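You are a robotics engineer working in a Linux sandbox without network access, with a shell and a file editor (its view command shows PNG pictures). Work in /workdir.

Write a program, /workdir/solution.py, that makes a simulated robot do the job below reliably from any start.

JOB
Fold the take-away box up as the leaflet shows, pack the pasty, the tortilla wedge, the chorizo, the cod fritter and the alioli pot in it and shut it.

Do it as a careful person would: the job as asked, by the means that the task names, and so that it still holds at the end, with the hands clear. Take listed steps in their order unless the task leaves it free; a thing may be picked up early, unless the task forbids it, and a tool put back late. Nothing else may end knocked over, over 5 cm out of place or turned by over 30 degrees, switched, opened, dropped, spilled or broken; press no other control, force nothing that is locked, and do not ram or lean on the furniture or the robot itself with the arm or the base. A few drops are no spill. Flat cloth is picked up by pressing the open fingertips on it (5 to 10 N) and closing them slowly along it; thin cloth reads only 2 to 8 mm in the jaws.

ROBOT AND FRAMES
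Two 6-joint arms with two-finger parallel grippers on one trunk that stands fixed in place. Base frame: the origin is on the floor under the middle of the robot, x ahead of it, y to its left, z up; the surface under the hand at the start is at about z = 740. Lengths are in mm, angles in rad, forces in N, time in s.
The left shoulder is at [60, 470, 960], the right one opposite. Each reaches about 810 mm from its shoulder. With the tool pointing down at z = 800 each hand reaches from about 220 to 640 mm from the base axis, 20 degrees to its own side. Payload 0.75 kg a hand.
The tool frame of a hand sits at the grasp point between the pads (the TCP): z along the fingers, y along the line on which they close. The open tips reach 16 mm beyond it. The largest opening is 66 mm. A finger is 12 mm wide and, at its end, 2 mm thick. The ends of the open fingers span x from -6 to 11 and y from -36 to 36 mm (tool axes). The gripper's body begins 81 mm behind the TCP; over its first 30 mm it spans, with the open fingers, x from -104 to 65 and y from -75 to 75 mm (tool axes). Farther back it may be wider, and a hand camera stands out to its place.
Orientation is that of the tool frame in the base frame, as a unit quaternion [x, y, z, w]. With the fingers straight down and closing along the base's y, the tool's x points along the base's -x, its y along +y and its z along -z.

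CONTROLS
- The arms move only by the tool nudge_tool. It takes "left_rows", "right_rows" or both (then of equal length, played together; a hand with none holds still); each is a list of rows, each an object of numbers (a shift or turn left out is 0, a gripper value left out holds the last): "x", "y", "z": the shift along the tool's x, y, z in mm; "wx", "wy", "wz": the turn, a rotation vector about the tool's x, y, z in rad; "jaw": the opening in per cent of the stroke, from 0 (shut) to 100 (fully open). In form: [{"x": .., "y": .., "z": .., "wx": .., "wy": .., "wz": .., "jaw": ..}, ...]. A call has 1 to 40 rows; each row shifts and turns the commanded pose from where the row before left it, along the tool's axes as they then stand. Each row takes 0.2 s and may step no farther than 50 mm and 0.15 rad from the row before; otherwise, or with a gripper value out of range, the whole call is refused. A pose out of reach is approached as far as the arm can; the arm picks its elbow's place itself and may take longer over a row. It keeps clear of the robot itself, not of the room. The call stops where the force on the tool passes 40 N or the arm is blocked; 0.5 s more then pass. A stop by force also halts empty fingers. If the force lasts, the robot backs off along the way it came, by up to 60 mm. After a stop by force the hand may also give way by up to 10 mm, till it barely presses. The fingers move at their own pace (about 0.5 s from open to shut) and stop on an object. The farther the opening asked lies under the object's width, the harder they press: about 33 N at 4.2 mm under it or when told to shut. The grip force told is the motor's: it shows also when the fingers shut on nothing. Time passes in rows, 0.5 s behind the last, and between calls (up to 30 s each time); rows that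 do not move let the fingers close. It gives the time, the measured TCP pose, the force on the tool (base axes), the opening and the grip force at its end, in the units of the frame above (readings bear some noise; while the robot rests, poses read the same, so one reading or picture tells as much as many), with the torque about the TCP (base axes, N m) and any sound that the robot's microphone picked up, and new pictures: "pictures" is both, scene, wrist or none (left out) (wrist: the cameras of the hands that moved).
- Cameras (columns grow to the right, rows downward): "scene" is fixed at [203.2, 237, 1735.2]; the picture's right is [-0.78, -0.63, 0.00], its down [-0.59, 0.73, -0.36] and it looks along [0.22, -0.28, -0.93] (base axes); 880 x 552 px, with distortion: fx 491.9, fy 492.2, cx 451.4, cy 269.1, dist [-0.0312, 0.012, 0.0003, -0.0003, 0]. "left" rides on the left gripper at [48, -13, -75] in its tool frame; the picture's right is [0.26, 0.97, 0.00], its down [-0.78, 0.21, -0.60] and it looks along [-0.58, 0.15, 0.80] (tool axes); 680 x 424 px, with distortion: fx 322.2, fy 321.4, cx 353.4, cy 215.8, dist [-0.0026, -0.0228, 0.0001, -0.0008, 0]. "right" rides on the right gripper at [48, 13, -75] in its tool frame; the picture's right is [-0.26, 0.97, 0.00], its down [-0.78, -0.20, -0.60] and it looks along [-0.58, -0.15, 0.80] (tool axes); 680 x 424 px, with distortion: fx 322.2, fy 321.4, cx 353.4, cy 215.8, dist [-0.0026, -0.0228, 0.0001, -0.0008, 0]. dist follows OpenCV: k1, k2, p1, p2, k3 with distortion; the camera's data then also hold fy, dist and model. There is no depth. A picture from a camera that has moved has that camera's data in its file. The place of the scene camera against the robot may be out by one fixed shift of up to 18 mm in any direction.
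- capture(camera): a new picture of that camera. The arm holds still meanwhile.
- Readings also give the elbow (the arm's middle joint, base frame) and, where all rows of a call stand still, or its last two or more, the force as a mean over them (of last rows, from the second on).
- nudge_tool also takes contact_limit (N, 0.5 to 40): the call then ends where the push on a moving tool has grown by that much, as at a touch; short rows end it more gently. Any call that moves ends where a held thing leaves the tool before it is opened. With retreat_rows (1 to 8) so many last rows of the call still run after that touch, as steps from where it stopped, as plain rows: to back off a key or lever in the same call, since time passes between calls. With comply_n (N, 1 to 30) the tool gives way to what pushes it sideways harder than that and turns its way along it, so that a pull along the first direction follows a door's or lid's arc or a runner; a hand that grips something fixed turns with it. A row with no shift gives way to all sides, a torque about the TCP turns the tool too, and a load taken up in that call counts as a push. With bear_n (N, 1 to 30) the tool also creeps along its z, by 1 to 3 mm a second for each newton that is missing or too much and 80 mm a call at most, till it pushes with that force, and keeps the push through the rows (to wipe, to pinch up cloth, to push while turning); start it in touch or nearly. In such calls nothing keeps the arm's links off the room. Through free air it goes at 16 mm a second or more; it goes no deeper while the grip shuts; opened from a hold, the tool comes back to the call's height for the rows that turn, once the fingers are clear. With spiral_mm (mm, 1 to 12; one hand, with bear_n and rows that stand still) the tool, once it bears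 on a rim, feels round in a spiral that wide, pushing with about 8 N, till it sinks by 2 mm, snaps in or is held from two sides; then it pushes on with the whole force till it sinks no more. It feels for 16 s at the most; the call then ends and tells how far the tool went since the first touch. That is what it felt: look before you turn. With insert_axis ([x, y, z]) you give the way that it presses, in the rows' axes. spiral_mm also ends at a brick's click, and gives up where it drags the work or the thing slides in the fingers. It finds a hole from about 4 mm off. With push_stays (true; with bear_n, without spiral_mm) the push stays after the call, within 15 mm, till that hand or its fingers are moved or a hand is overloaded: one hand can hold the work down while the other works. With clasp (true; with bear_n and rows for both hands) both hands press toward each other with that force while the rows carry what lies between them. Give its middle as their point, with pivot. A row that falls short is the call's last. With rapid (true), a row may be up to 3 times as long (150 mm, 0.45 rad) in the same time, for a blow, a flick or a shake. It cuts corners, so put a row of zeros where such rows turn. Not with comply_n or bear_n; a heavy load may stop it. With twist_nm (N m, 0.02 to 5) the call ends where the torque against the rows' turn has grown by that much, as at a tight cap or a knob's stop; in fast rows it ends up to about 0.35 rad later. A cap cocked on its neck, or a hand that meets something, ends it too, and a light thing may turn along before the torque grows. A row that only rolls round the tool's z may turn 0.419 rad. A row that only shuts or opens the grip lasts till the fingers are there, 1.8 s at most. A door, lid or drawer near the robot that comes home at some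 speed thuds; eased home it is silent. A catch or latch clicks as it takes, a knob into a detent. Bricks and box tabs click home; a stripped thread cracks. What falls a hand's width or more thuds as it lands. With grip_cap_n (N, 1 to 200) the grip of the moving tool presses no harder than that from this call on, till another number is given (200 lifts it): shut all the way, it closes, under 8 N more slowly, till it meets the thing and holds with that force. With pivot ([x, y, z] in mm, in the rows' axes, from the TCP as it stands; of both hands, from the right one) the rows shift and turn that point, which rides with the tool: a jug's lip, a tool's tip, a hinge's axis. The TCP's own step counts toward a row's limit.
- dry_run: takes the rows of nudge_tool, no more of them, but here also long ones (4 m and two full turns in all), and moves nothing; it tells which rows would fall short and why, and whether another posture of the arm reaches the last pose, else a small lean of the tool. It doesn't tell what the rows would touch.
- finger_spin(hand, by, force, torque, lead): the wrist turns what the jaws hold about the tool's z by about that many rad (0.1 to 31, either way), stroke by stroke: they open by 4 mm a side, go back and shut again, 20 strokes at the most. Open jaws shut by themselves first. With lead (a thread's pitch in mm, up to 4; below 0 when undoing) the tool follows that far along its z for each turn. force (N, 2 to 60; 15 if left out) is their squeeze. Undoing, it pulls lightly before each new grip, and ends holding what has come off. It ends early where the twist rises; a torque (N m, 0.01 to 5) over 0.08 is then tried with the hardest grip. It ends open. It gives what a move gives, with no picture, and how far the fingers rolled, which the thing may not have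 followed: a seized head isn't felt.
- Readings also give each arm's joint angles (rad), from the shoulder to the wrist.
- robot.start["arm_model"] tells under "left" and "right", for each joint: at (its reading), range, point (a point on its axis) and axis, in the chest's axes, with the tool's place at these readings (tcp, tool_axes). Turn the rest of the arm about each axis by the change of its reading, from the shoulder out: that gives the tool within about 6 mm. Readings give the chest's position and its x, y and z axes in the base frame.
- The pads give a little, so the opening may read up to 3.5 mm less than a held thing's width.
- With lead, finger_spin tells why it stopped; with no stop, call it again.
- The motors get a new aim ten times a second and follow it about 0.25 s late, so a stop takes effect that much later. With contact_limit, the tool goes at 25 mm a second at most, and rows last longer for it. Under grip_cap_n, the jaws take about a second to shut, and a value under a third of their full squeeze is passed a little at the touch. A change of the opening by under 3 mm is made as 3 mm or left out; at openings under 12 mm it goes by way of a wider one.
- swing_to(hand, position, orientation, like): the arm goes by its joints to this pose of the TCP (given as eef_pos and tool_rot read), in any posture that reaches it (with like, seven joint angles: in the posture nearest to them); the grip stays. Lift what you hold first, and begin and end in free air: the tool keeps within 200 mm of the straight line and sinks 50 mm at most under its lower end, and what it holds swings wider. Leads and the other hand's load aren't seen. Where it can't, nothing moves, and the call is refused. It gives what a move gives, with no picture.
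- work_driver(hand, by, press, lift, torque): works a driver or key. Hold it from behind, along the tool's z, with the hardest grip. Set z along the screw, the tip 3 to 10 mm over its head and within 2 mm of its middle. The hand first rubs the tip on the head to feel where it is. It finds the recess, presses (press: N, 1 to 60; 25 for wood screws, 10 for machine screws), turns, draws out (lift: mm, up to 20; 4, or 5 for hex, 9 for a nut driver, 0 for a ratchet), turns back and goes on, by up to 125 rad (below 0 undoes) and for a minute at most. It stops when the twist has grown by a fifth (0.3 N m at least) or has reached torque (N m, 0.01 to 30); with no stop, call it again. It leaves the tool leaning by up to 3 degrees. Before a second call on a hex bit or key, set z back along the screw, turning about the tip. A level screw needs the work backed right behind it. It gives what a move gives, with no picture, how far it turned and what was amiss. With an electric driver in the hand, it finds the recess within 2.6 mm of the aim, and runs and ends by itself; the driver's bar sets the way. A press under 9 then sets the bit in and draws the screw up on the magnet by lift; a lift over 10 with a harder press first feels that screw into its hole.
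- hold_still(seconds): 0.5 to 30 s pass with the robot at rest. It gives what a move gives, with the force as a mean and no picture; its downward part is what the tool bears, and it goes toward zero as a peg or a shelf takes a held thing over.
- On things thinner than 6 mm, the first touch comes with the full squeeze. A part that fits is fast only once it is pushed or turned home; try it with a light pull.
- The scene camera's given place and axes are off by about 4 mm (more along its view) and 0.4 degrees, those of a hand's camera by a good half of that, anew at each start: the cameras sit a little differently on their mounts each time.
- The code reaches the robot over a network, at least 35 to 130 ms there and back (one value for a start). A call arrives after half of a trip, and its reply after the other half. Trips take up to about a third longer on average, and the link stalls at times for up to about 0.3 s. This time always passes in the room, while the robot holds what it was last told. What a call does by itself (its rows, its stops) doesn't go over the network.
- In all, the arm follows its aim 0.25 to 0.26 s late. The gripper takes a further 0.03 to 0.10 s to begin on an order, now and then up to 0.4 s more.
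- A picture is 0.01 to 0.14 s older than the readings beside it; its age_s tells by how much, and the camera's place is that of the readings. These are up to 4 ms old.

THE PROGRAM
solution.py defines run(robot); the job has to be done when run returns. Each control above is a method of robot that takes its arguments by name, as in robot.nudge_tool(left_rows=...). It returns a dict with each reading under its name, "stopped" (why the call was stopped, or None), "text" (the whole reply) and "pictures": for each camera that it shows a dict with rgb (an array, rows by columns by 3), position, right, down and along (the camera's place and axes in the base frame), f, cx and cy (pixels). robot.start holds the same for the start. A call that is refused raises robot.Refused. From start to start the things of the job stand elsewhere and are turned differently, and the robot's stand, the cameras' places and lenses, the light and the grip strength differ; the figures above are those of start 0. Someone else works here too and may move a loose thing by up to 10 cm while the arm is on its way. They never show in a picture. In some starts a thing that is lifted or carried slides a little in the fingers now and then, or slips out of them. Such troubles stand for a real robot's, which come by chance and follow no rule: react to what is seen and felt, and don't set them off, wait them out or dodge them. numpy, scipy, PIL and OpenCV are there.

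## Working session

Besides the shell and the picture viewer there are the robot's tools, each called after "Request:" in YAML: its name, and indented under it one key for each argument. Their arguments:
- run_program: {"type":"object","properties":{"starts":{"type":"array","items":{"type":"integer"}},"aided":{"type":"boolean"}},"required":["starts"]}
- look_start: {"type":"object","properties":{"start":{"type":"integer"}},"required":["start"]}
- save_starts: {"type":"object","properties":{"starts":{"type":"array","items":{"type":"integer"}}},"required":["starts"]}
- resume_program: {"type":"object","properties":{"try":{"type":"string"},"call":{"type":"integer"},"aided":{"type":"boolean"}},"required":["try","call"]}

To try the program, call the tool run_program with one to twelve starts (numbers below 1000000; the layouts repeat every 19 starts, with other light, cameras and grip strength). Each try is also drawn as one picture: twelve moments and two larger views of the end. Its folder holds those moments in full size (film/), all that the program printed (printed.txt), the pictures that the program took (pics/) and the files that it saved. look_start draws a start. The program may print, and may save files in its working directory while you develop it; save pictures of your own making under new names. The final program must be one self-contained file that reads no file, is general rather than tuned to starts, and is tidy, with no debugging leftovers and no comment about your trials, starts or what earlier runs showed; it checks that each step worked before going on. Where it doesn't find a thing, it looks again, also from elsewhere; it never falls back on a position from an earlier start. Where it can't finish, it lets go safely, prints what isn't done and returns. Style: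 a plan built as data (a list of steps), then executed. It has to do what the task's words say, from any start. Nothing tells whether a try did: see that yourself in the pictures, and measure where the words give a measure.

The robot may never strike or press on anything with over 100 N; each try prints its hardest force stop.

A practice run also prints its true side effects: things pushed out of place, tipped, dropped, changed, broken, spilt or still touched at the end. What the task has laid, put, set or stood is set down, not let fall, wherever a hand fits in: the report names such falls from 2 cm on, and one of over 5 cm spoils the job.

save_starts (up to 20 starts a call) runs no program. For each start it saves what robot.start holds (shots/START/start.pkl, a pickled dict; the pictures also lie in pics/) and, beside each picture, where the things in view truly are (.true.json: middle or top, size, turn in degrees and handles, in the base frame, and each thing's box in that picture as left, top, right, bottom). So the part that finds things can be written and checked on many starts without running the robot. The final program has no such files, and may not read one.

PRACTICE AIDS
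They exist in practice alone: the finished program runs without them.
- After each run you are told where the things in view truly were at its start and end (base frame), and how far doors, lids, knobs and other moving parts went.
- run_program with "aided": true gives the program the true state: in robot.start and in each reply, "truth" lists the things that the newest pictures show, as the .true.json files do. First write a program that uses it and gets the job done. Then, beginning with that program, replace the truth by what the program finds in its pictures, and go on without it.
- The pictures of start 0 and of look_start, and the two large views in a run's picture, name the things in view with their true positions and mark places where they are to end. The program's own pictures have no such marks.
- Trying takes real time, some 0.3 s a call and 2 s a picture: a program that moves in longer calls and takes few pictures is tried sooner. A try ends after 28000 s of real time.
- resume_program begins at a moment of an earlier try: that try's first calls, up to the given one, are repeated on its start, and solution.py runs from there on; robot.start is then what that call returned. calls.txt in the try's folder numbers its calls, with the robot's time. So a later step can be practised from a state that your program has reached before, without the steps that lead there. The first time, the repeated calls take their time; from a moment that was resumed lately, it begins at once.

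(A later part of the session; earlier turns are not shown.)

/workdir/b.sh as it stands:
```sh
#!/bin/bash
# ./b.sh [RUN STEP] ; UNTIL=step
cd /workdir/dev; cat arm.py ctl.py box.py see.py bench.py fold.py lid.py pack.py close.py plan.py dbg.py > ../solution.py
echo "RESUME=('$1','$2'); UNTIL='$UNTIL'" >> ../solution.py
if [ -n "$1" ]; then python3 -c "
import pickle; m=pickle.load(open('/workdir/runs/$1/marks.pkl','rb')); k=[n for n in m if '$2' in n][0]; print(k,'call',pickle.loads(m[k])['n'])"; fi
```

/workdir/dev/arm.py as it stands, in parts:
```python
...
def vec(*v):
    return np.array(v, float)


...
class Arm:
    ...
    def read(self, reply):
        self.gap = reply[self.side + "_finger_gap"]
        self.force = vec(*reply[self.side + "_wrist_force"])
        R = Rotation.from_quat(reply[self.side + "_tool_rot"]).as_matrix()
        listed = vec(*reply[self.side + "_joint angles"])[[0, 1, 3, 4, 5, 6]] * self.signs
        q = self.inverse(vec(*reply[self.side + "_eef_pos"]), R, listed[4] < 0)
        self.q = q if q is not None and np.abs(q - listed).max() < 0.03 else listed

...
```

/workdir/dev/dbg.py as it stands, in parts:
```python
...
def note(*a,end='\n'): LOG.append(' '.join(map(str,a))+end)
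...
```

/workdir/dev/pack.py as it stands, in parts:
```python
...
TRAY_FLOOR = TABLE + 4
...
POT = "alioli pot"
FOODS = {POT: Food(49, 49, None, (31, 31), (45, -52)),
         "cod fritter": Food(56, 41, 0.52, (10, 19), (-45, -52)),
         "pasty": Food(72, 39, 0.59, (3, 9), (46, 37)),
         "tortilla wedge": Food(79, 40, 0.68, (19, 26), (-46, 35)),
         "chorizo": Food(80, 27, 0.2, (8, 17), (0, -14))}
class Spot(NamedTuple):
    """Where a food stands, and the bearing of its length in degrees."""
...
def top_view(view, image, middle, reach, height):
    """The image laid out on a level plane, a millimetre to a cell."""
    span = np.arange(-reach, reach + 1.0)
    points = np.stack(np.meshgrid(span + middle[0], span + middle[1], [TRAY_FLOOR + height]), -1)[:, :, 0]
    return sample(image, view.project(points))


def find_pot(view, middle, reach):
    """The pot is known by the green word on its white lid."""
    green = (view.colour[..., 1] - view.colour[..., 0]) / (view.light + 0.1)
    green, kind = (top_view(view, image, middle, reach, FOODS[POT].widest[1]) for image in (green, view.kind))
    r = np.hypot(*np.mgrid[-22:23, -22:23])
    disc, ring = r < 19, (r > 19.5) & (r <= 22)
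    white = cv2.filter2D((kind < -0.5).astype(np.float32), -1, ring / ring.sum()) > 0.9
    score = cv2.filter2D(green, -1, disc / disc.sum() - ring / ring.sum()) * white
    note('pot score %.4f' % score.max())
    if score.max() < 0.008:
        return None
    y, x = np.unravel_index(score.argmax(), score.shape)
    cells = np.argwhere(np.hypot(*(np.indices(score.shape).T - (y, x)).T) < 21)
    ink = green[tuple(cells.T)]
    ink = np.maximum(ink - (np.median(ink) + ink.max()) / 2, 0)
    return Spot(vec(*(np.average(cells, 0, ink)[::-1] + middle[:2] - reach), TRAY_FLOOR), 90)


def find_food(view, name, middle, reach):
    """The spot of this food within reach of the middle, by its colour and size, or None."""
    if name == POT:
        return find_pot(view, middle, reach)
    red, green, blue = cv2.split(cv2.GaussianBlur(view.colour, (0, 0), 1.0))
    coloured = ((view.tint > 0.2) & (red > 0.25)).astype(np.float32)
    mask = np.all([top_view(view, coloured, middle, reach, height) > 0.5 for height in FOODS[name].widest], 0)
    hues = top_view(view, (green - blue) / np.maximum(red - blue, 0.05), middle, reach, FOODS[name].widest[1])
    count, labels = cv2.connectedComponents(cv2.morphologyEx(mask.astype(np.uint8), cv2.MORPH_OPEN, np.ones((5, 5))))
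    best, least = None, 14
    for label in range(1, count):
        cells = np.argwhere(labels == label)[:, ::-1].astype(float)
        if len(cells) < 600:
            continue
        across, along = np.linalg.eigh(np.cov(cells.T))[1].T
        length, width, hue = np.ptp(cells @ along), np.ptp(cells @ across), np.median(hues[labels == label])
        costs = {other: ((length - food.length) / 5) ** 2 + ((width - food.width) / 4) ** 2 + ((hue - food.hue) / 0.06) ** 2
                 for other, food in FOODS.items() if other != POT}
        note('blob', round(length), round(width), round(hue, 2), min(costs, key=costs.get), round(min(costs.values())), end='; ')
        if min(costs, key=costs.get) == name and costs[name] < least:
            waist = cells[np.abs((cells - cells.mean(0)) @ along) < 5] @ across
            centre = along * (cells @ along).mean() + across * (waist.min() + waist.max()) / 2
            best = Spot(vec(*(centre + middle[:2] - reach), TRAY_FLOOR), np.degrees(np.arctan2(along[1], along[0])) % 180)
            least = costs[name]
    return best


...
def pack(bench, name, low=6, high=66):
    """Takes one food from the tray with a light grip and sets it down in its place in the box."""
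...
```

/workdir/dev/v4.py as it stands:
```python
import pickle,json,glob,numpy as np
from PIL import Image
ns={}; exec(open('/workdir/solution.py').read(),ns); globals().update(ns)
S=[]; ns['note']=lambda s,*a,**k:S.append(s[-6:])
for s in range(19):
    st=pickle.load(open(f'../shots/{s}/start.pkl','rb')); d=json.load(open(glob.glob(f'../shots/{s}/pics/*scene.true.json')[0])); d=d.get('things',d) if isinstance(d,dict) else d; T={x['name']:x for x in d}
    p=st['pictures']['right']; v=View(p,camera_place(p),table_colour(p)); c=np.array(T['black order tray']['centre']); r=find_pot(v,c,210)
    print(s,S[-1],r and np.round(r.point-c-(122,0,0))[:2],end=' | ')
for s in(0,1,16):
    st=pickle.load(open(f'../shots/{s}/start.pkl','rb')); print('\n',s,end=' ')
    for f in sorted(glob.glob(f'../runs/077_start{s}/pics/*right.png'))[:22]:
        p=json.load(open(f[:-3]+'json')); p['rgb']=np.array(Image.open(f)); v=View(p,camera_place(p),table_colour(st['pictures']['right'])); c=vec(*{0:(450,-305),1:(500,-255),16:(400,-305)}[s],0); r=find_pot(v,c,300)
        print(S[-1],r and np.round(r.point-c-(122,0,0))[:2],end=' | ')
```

```bash
cd /workdir; ls runs | tail -5; ls runs/077_start1/pics | head -60; cat runs/077_start1/log.txt | cut -c1-220 | head -90
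```

```text
075_start0
076_start0
077_start0
077_start1
077_start16
000_left.json
000_left.png
000_right.json
000_right.png
000_scene.json
000_scene.png
005_left.json
005_left.png
009_left.json
009_left.png
012_left.json
012_left.png
016_left.json
016_left.png
019_left.json
019_left.png
022_left.json
022_left.png
025_left.json
025_left.png
028_left.json
028_left.png
031_left.json
031_left.png
034_left.json
034_left.png
037_left.json
037_left.png
040_left.json
040_left.png
044_left.json
044_left.png
044_scene.json
044_scene.png
047_left.json
047_left.png
047_scene.json
047_scene.png
050_right.json
050_right.png
054_right.json
054_right.png
057_right.json
057_right.png
060_right.json
060_right.png
062_right.json
062_right.png
065_right.json
065_right.png
067_right.json
067_right.png
071_right.json
071_right.png
073_right.json
073_right.png
076_right.json
076_right.png
078_right.json
078_right.png
== find the blank #0 t=0 real=0
== gauge the left arm #2 t=2 real=4
111/0 73/0 119/2 166/0 46/0 71/0 92/1 43/0 57/0 72/0 105/0 50/1 
   misfit 0.61 [-2.  6.  2. 12. 40. -3.] [ 2.2  1.1  3.3  1.6 -1.5 -4.5]
== gauge the right arm #31 t=114 real=134
  look #33 448/0 [499.5 267.2] -0.7 d [-6.5  2.2] 0.3 
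90/0 57/3 70/0 107/0 118/0 83/0 97/0 71/0 84/0 91/0 
   misfit 0.65 [ 18.   4.  -7. -40. -18. -29.] [-7.9  1.   0.6 -2.7 -0.6  6.3]
== find the food #55 t=198 real=234
pot score 0.0030
  food alioli pot [ 618.4 -249.5] 90 d [-3.6  5.5] 0 z 759
blob 80 40 0.68 tortilla wedge 0; blob 79 27 0.17 chorizo 0; blob 66 39 0.57 pasty 2; blob 56 39 0.53 cod fritter 0;   food cod fritter [ 556.  -252.1] 98 d [-4.   2.9] 0 z 758
blob 82 41 0.68 tortilla wedge 1; blob 82 28 0.17 chorizo 0; blob 69 42 0.57 pasty 1; blob 58 41 0.53 cod fritter 0;   food pasty [ 373.4 -253. ] 95 d [-4.6  2. ] 1 z 754
blob 77 38 0.68 tortilla wedge 0; blob 77 26 0.17 chorizo 1; blob 65 39 0.57 pasty 2; blob 54 39 0.53 cod fritter 1;   food tortilla wedge [ 436.1 -260. ] 91 d [-3.9 -5. ] 1 z 757
blob 80 39 0.68 tortilla wedge 0; blob 80 27 0.17 chorizo 0; blob 67 39 0.57 pasty 1; blob 56 40 0.53 cod fritter 0;   food chorizo [ 497.9 -252.4] 84 d [-4.1  2.6] 0 z 756
== lay the blank ready #58 t=209 real=248
  look #60 448/0 [499.3 267.4] -0.7 d [-6.7  2.4] 0.3 
  look #67 390/0 [408.6 334.6] 5.5 d [-6.4  1.6] 0.5 
TROUBLE the blank has not come along
  look #79 388/0 [408.5 334.6] 5.4 d [-6.5  1.6] 0.4 
  look #81 387/0 [407.8 334.5] 5.5 d [-7.2  1.5] 0.5 
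  look #88 396/1 [394.8 344. ] 5.9 d [-6.2  2. ] -0.1 
== take hold of the flap #88 t=263 real=323
  raised #96 box [401, 345, 741] y-354 t0 flap=3 lid=28 | gap 66.0 F [ 7 -2 -1] gf 0 err [1 0 1]
  back #97 box [402, 345, 741] y-354 t0 lid=7 | gap 66.0 F [1 0 4] gf 0 err [ 0 -2  0]
  top #98 box [402, 345, 741] y-354 t0 flap=2 lid=57 | gap 66.0 F [-10 -12  -2] gf 0 err [ 3 -2  2]
  held #100 box [402, 345, 741] y-354 t0 flap=8 lid=26 | gap 2.0 F [-3 -3  3] gf 33 err [ 0 -3 -2]
  look #103 320/1 [394.2 346.4] 6.4 d [-7.8  1.4] 0.4 back=-1(-0) lid=26(25) flap=8(9)
== fold up the near side #103 t=317 real=417
  look #106 326/0 [423.2 321.5] 0.0 d [-7.8  1.5] 0.0 back=-0(0) lid=27(27) flap=7(8)
  rolled #107 box [447, 318, 804] y-360 t26 flap=7 lid=28 | gap 2.0 F [-11  -6   1] gf 33 err [1 0 2]
  around #110 box [447, 318, 804] y-360 t26 flap=7 lid=28 | gap 66.0 F [ 0 -1  3] gf 0 err [-2  0  1]
  shut #111 box [450, 317, 799] y0 t26 flap=6 ns=21 lid=26 back=2 | gap 3.4 F [-1  0  3] gf 33 err [-1 -1  0]
  laid #112 box [434, 318, 741] y0 t0 flap=7 ns=62 lid=27 | gap 2.0 F [-9  6 22] gf 33 err [0 0 5]
  over #113 box [431, 319, 741] y0 t0 flap=7 ns=138 nbe=-3 lid=27 nfe=-2 | gap 2.0 F [-3  3 15] gf 33 err [3 1 5]
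  free #116 box [431, 319, 742] y0 t0 flap=7 ns=79 lid=27 | gap 29.9 F [ 0  1 -6] gf 0 err [-1 -1 -1]
  look #118 412/0 [424.5 320.6] -0.1 d [-6.5  1.6] -0.1 back=-0(0) lid=28(28) flap=7(6) ns=79(79)
== fold up the far side #118 t=357 real=492
  look #121 358/8 [381.8 335.3] -0.1 d [-7.2  2.3] -0.1 back=-1(0) lid=28(27) flap=7(7) ns=78(79)
  rolled #122 box [377, 335, 784] y0 t26 flap=7 lid=27 ns=78 | gap 1.7 F [ 5  5 -4] gf 33 err [-1  1  2]
  around #124 box [378, 334, 784] y-1 t26 flap=7 lid=27 | gap 66.0 F [14  1 -3] gf 0 err [ 0 -1  0]
  shut #125 box [375, 334, 782] y0 t26 flap=7 fs=27 lid=27 | gap 2.4 F [13  0  0] gf 33 err [-1 -2  1]
  laid #126 box [386, 335, 742] y-360 t0 flap=7 fs=64 lid=27 | gap 2.0 F [3 1 4] gf 33 err [-1 -1  1]
  over #127 box [389, 334, 741] y0 t0 flap=7 fs=138 ffe=-3 lid=27 | gap 2.0 F [2 2 9] gf 33 err [ 0 -1  2]
  free #130 box [390, 334, 742] y0 t0 flap=7 fs=79 lid=27 | gap 29.9 F [ 0  0 -5] gf 0 err [-1  0  0]
  look #132 360/9 [382.4 335.8] 0.0 d [-7.6  1.8] 0.0 back=1(-0) lid=27(27) flap=7(7) ns=77(78) fs=79(79)
== fold in the far back ear #132 t=392 real=552
  over #135 box [396, 337, 744] y-2 t2 flap=8 fbe=147 fs=80 lid=26 | gap 2.0 F [-9  4  2] gf 33 err [0 0 0]
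  free #137 box [394, 335, 741] y-1 t0 flap=8 fbe=84 fs=79 lid=26 ns=78 | gap 25.8 F [ 0 -1 -5] gf 0 err [-1 -1  1]
  look #139 407/6 [386.3 337. ] -0.7 d [-7.7  2. ] 0.3 back=1(-0) lid=26(26) flap=7(8) ns=78(78) fs=78(79) fbe=88(84)
== fold in the far front ear #139 t=417 real=598
  over #142 box [395, 334, 741] y-1 t0 flap=8 ffe=144 fs=76 lid=26 | gap 2.7 F [-10   4   3] gf 33 err [-2  2 -1]
  free #144 box [393, 334, 742] y0 t0 flap=8 ffe=83 fs=77 lid=26 | gap 25.8 F [ 0  0 -6] gf 0 err [-1  0  0]
  look #146 380/5 [385.6 336.9] -0.3 d [-7.4  1.9] 0.7 back=-0(-0) lid=27(26) flap=8(8) ns=78(78) fs=77(77) ffe=86 fbe=87(84)
== fold in the near front ear #146 t=444 real=649
TROUBLE the left hand can't reach [280. 470. 786.]
  look #156 378/5 [385.4 336.7] -0.4 d [-7.6  1.7] 0.6 back=0(-0) lid=26(26) flap=8(8) ns=78(78) nfe=-0 fs=77(77) ffe=85 fbe=88(84)
TROUBLE the left hand can't reach [280. 470. 786.]
  look #166 375/6 [385.3 336.7] -0.5 d [-7.7  1.7] 0.5 back=1(-0) lid=26(26) flap=9(8) ns=78(78) nfe=-0 fs=77(77) ffe=84 fbe=88(84)
  over #169 box [391, 336, 741] y-1 t0 flap=8 nfe=148 ns=76 lid=26 ffe=83 | gap 2.0 F [ 7  0 -2] gf 33 err [ 2  3 -1]
  free #171 box [391, 336, 742] y0 t0 flap=8 nfe=85 ns=78 lid=26 | gap 25.8 F [ 1  0 -6] gf 0 err [ 1 -1 -2]
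  look #173 362/8 [383.5 337.8] -0.3 d [-7.5  1.8] -0.3 back=0(-0) lid=26(26) flap=9(8) ns=77(78) nfe=90 fs=77(77) ffe=84 fbe=88(84)
== fold in the near back ear #173 t=527 real=807
  over #176 box [387, 337, 742] y-360 t0 flap=8 nbe=148 ns=76 lid=26 fbe=84 nfe=85 | gap 2.0 F [ 5 -5 -4] gf 33 err [ 0 -3  0]
  free #178 box [389, 336, 742] y0 t0 flap=8 nbe=85 ns=76 lid=26 fbe=84 nfe=85 | gap 25.8 F [ 0  0 -5] gf 0 err [ 1  0 -2]
  look #180 361/8 [382.1 338. ] -0.2 d [-6.9  2. ] -0.2 back=1(0) lid=25(26) flap=10(8) ns=75(76) nfe=90 nbe=1(85) fs=77(77) ffe=84 fbe=88(84)
TROUBLE the near back ear stands at 1 degrees
  look #187 361/8 [382.1 338.1] -0.2 d [-6.9  2.1] -0.2 back=0(0) lid=26(26) flap=10(8) ns=75(76) nfe=90 nbe=1(85) fs=77(77) ffe=84 fbe=88(84)
  over #190 box [389, 336, 741] y0 t0 flap=8 nbe=166 ns=67 lid=26 nfe=85 fbe=84 | gap 0.0 F [ 5 -6 -3] gf 26 err [ 0 -2  0]
TROUBLE the left hand has no hold on the near back ear
  look #198 260/41 [379.9 339.2] 0.1 d [-7.1  1.2] 0.1 back=0(0) lid=26(26) flap=11(8) ns=75(63) nfe=90 nbe=1(97) fs=77(77) ffe=84 fbe=87(84)
  look #198 260/41 [379.9 339.2] 0.1 d [-7.1  1.2] 0.1 back=0(0) lid=26(26) flap=11(8) ns=75(63) nfe=90 nbe=1(97) fs=77(77) ffe=84 fbe=87(84)
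  look #201 311/42 [380.2 339.2] 0.1 d [-6.8  2.2] 0.1 back=-0(0) lid=26(26) flap=10(8) ns=75(63) nfe=90(85) nbe=1(97) fs=77 ffe=84 fbe=86(84)
  look #201 311/42 [380.2 339.2] 0.1 d [-6.8  2.2] 0.1 back=-0(0) lid=26(26) flap=10(8) ns=75(63) nfe=90(85) nbe=1(97) fs=77 ffe=84 fbe=86(84)
  look #203 299/47 [379.9 338.8] 0.1 d [-7.1  1.8] 0.1 back=-0(0) lid=26(26) flap=10(8) ns=75 nfe=90(85) nbe=1 fs=77(77) ffe=84(83) fbe=88(84)
  look #203 299/47 [379.9 338.8] 0.1 d [-7.1  1.8] 0.1 back=-0(0) lid=26(26) flap=10(8) ns=75 nfe=90(85) nbe=1 fs=77(77) ffe=84(83) fbe=88(84)
TROUBLE the box can't be made out
```

View /workdir/start0/pics/000_right.png

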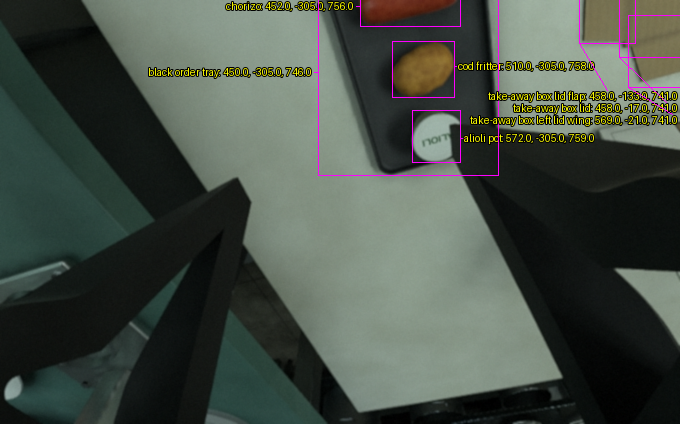

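```bash
cd /workdir; ls runs/077_start1/pics | grep right.png | tr '\n' ' '; cat mont.py; python3 mont.py 2 1 runs/077_start1/pics/078_right.png runs/077_start1/pics/081_right.png runs/077_start0/pics/000_scene.png runs/077_start16/pics/000_scene.png 2>&1 | tail -1; cd dev; python3 v4.py
```

```text
000_right.png 050_right.png 054_right.png 057_right.png 060_right.png 062_right.png 065_right.png 067_right.png 071_right.png 073_right.png 076_right.png 078_right.png import sys
from PIL import Image, ImageDraw
def mont(files,out,cols=2,scale=1.0,crop=None):
    ims=[Image.open(f).convert('RGB') if isinstance(f,str) else Image.fromarray(f) for f in files]
    if crop: ims=[i.crop(crop) for i in ims]
    ims=[i.resize((int(i.width*scale),int(i.height*scale)),Image.LANCZOS) for i in ims]
    w=max(i.width for i in ims); h=max(i.height for i in ims)
    W=Image.new('RGB',(w*cols,h*((len(ims)+cols-1)//cols)))
    for k,i in enumerate(ims):
        ImageDraw.Draw(i).text((3,3),files[k].split('/')[-1][:-4] if isinstance(files[k],str) else str(k),fill=(255,255,0))
        W.paste(i,((k%cols)*w,(k//cols)*h))
    W.save(out)
if __name__=='__main__':
    mont(sys.argv[3:],'/workdir/view/a.png',int(sys.argv[1]),float(sys.argv[2]))
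FileNotFoundError: [Errno 2] No such file or directory: 'runs/077_start1/pics/081_right.png'
0 0.0130 [-35. 155.] | 1 0.0221 [-15.  -5.] | 2 0.0136 [-104.  100.] | 3 0.0203 [14.  3.] | 4 0.0157 [-18.  15.] | 5 0.0150 [ 9. -4.] | 6 0.0182 [13. -5.] | 7 0.0193 [ 4. 23.] | 8 0.0205 [ 7. -7.] | 9 0.0167 [-1. -7.] | 10 0.0168 [ -4. -15.] | 11 0.0155 [-8. -1.] | 12 0.0241 [-1. 13.] | 13 0.0151 [17.  3.] | 14 0.0208 [-15.  -6.] | 15 0.0199 [1. 3.] | 16 0.0116 [ -8. 169.] | 17 0.0149 [  9. -11.] | 18 0.0147 [-4. -3.] | 
 0 0.0130 [-35. 155.] | 0.0140 [144. 239.] | 0.0158 [-222.  202.] | 0.0178 [-252.  201.] | 0.0000 None | 0.0138 [-117.  152.] | 0.0145 [-257.  237.] | 0.0115 [ 18. 207.] | 0.0148 [ 36. 249.] | 0.0148 [-219.  177.] | 0.0207 [12.  1.] | 0.0178 [7. 8.] | 0.0134 [4. 4.] | 0.0126 [-180.  140.] | 0.0156 [ 46. 251.] | 0.0134 [-18. 206.] | 0.0164 [ 4. 11.] | 0.0162 [-1.  6.] | 0.0123 [-189.  137.] | 0.0196 [17.  6.] | 0.0150 [ 48. 247.] | 0.0175 [ 4. 11.] | 
 1 0.0221 [-15.  -5.] | 0.0137 [173. 222.] | 0.0144 [-230.  187.] | 0.0133 [ 77. 121.] | 0.0135 [ 26. 264.] | 0.0172 [-250.  175.] | 0.0151 [ 68. 220.] | 0.0148 [-17. 291.] | 0.0021 None | 0.0140 [-279.  228.] | 0.0123 [-271.  284.] | 0.0190 [-1.  1.] | 
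 16 0.0116 [ -8. 169.] | 0.0135 [101. 207.] | 0.0127 [ -8. 225.] | 0.0150 [  4. 217.] | 0.0138 [-110.  111.] | 0.0172 [-281.  169.] | 0.0000 None | 0.0000 None | 0.0143 [ 31. 270.] | 0.0139 [-84. 184.] | 0.0139 [-137.  141.] | 0.0152 [ 52. 126.] | 0.0148 [ 39. 211.] | 
```

```bash
cd /workdir; python3 mont.py 2 1 runs/077_start1/pics/078_right.png runs/077_start0/pics/000_scene.png shots/7/pics/000_right.png shots/12/pics/000_right.png 2>&1 | tail -1; ls shots/7/pics
```

```text
000_left.json
000_left.png
000_left.true.json
000_right.json
000_right.png
000_right.true.json
000_scene.json
000_scene.png
000_scene.true.json
```

View /workdir/view/a.png

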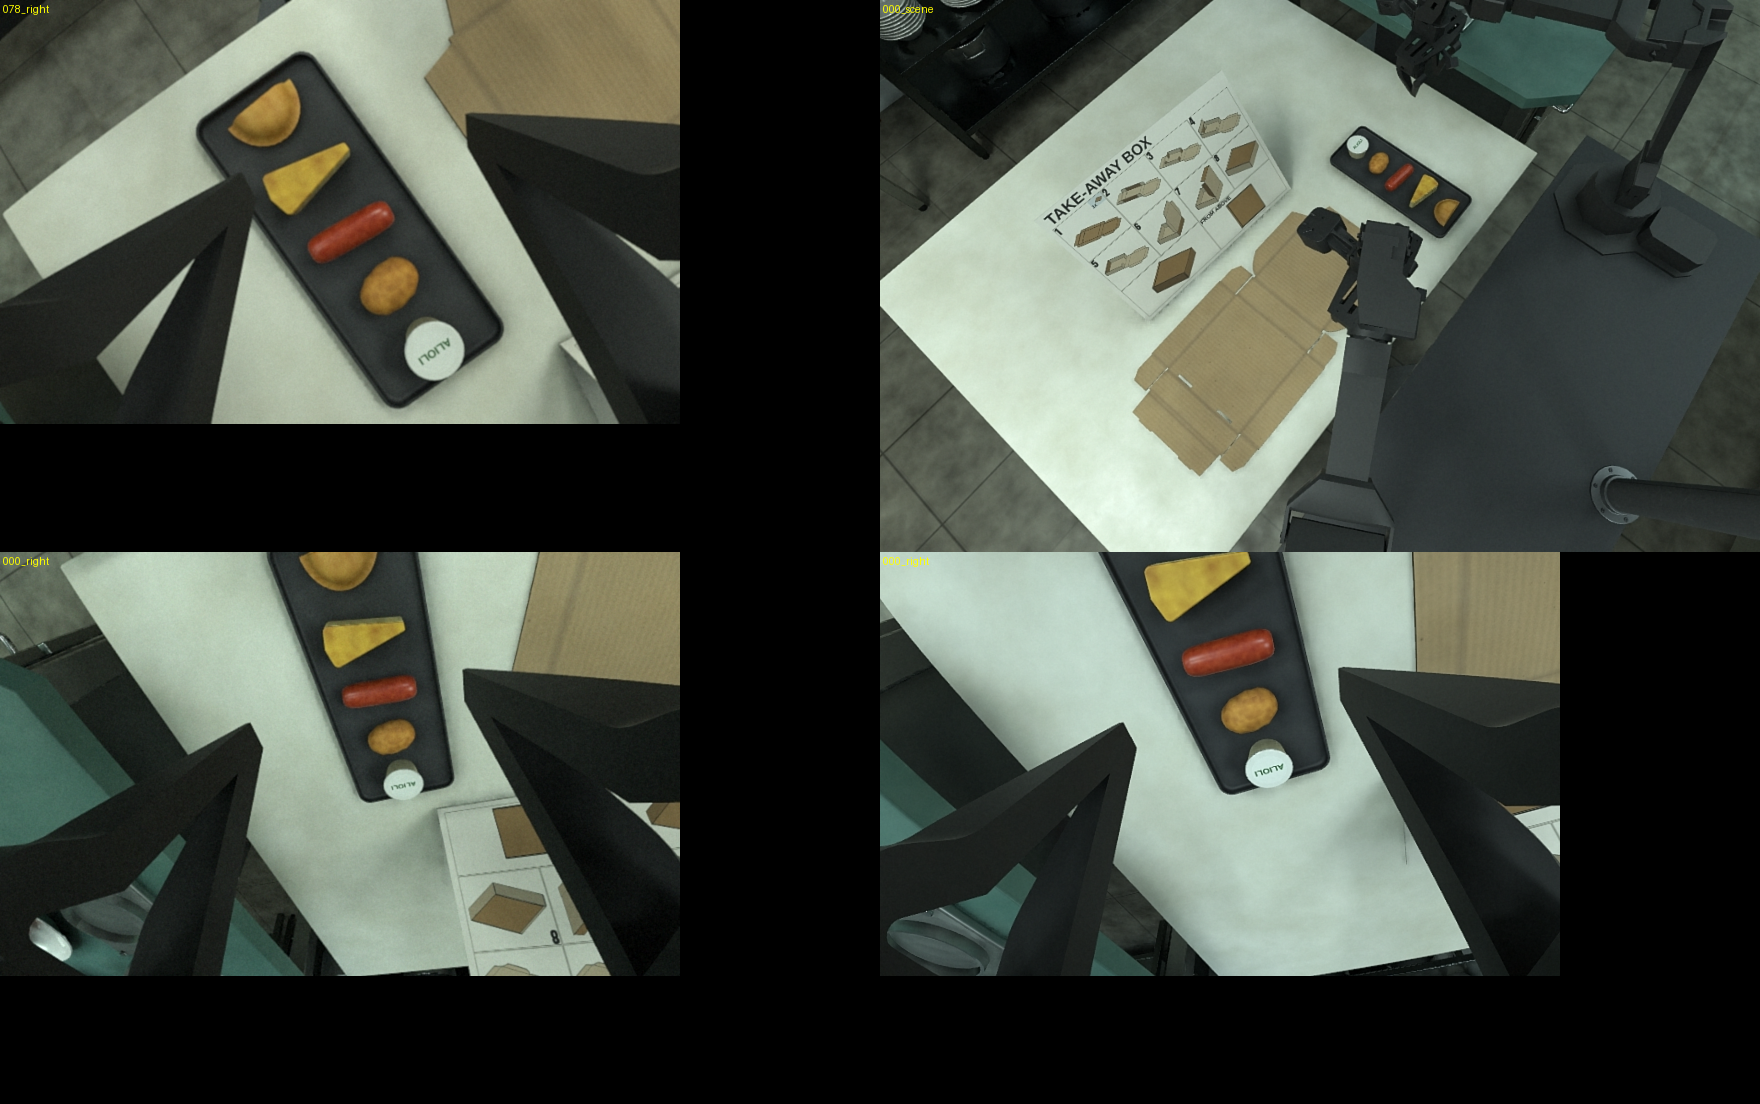

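```bash
cd /workdir; python3 - <<'E'
s=open('dev/pack.py').read()
s=s.replace("green = (view.colour[..., 1] - view.colour[..., 0]) / (view.light + 0.1)\n","green = np.maximum(view.colour[..., 1] - view.colour[..., 0], 0) / (view.light + 0.1)\n")
open('dev/pack.py','w').write(s)
E
./b.sh; cd dev; python3 v4.py
```

```text
0 0.0023 None | 1 0.0154 [-15.  -5.] | 2 0.0023 None | 3 0.0200 [14.  3.] | 4 0.0151 [-18.  15.] | 5 0.0139 [ 9. -4.] | 6 0.0153 [13. -5.] | 7 0.0168 [ 4. 23.] | 8 0.0198 [ 7. -7.] | 9 0.0130 [-1. -7.] | 10 0.0164 [ -4. -15.] | 11 0.0148 [-8. -1.] | 12 0.0199 [-1. 13.] | 13 0.0146 [17.  3.] | 14 0.0160 [-15.  -6.] | 15 0.0162 [1. 3.] | 16 0.0029 None | 17 0.0137 [  9. -11.] | 18 0.0137 [-4. -3.] | 
 0 0.0025 None | 0.0018 None | 0.0057 None | 0.0101 [ 47. 181.] | 0.0000 None | 0.0103 [ 38. 182.] | 0.0044 None | 0.0008 None | 0.0022 None | 0.0044 None | 0.0164 [12.  1.] | 0.0171 [7. 8.] | 0.0132 [4. 4.] | 0.0036 None | 0.0049 None | 0.0098 [ 76. 170.] | 0.0162 [ 4. 11.] | 0.0161 [-1.  6.] | 0.0032 None | 0.0155 [17.  6.] | 0.0099 [ 88. 162.] | 0.0172 [ 4. 11.] | 
 1 0.0154 [-15.  -5.] | 0.0017 None | 0.0017 None | 0.0015 None | 0.0006 None | 0.0060 None | 0.0018 None | 0.0029 None | 0.0006 None | 0.0017 None | 0.0018 None | 0.0163 [-1.  1.] | 
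 16 0.0017 None | 0.0109 [ 69. 119.] | 0.0017 None | 0.0099 [ 29. 143.] | 0.0018 None | 0.0080 [-282.  169.] | 0.0000 None | 0.0000 None | 0.0008 None | 0.0030 None | 0.0070 None | 0.0135 [ 52. 126.] | 0.0145 [-4.  6.] | 
```

```bash
cd /workdir; f0=($(ls runs/077_start0/pics/*right.png)); f16=($(ls runs/077_start16/pics/*right.png)); python3 mont.py 2 1 ${f0[3]} ${f0[15]} ${f16[1]} ${f16[11]}
```

```text
(no output)
```

View /workdir/view/a.png

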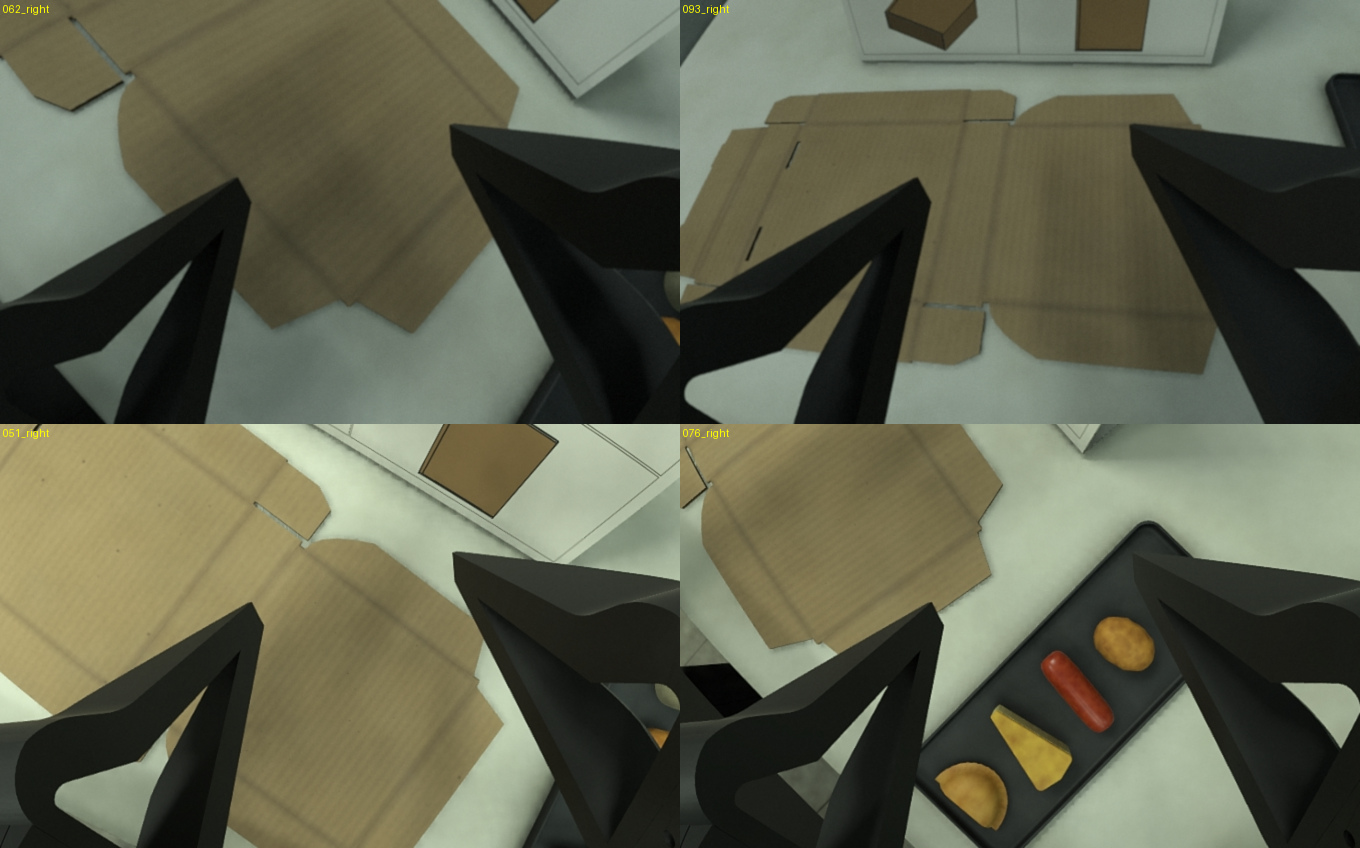

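```bash
cd /workdir; python3 - <<'E'
s=open('dev/pack.py').read()
a=s.index("def find_pot"); b=s.index("def find_food")
s=s[:a]+'''def find_pot(view, middle, reach):
    """The pot is known by the green word on its white lid."""
    green, light, kind = (top_view(view, image, middle, reach, FOODS[POT].widest[1])
                          for image in (view.colour[..., 1] - view.colour[..., 0], view.light, view.kind))
    stroke = np.ones((13, 13), np.uint8)
    paper = cv2.morphologyEx(light, cv2.MORPH_CLOSE, stroke) + 0.05
    ink = np.maximum(cv2.morphologyEx(np.maximum(green, 0), cv2.MORPH_TOPHAT, stroke) / paper - 0.015, 0) * (light < 0.85 * paper)
    r = np.hypot(*np.mgrid[-22:23, -22:23])
    disc, ring = r < 19, (r > 19.5) & (r <= 22)
    white = cv2.filter2D((kind < -0.5).astype(np.float32), -1, ring / ring.sum()) > 0.9
    score = cv2.filter2D(ink, -1, disc / disc.sum() - ring / ring.sum()) * white
    note('pot score %.4f' % score.max())
    if score.max() < 0.002:
        return None
    y, x = np.unravel_index(score.argmax(), score.shape)
    cells = np.argwhere(np.hypot(*(np.indices(score.shape).T - (y, x)).T) < 21)
    return Spot(vec(*(np.average(cells, 0, ink[tuple(cells.T)])[::-1] + middle[:2] - reach), TRAY_FLOOR), 90)


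'''+s[b:]
open('dev/pack.py','w').write(s)
E
./b.sh; cd dev; python3 v4.py
```

```text
0 0.0002 None | 1 0.0029 [-15.  -4.] | 2 0.0000 None | 3 0.0038 [14.  4.] | 4 0.0022 [-18.  15.] | 5 0.0050 [ 9. -6.] | 6 0.0050 [13. -6.] | 7 0.0046 [ 4. 20.] | 8 0.0050 [ 7. -8.] | 9 0.0030 [-1. -6.] | 10 0.0041 [ -4. -15.] | 11 0.0030 [-8. -1.] | 12 0.0073 [-1. 10.] | 13 0.0029 [17.  3.] | 14 0.0051 [-15.  -9.] | 15 0.0043 [ 1. -0.] | 16 0.0000 None | 17 0.0048 [  9. -13.] | 18 0.0030 [-4. -3.] | 
 0 0.0002 None | 0.0000 None | 0.0000 None | 0.0001 None | 0.0000 None | 0.0001 None | 0.0000 None | 0.0001 None | 0.0000 None | 0.0000 None | 0.0061 [12. -2.] | 0.0050 [7. 5.] | 0.0037 [4. 1.] | 0.0000 None | 0.0007 None | 0.0001 None | 0.0054 [4. 9.] | 0.0052 [-1.  4.] | 0.0000 None | 0.0058 [17.  4.] | 0.0002 None | 0.0054 [4. 8.] | 
 1 0.0029 [-15.  -4.] | 0.0000 None | 0.0000 None | 0.0000 None | 0.0000 None | 0.0000 None | 0.0000 None | 0.0000 None | 0.0000 None | 0.0000 None | 0.0003 None | 0.0055 [-1. -2.] | 
 16 0.0000 None | 0.0003 None | 0.0002 None | 0.0001 None | 0.0002 None | 0.0000 None | 0.0000 None | 0.0000 None | 0.0000 None | 0.0000 None | 0.0000 None | 0.0000 None | 0.0057 [-4.  4.] | 
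```

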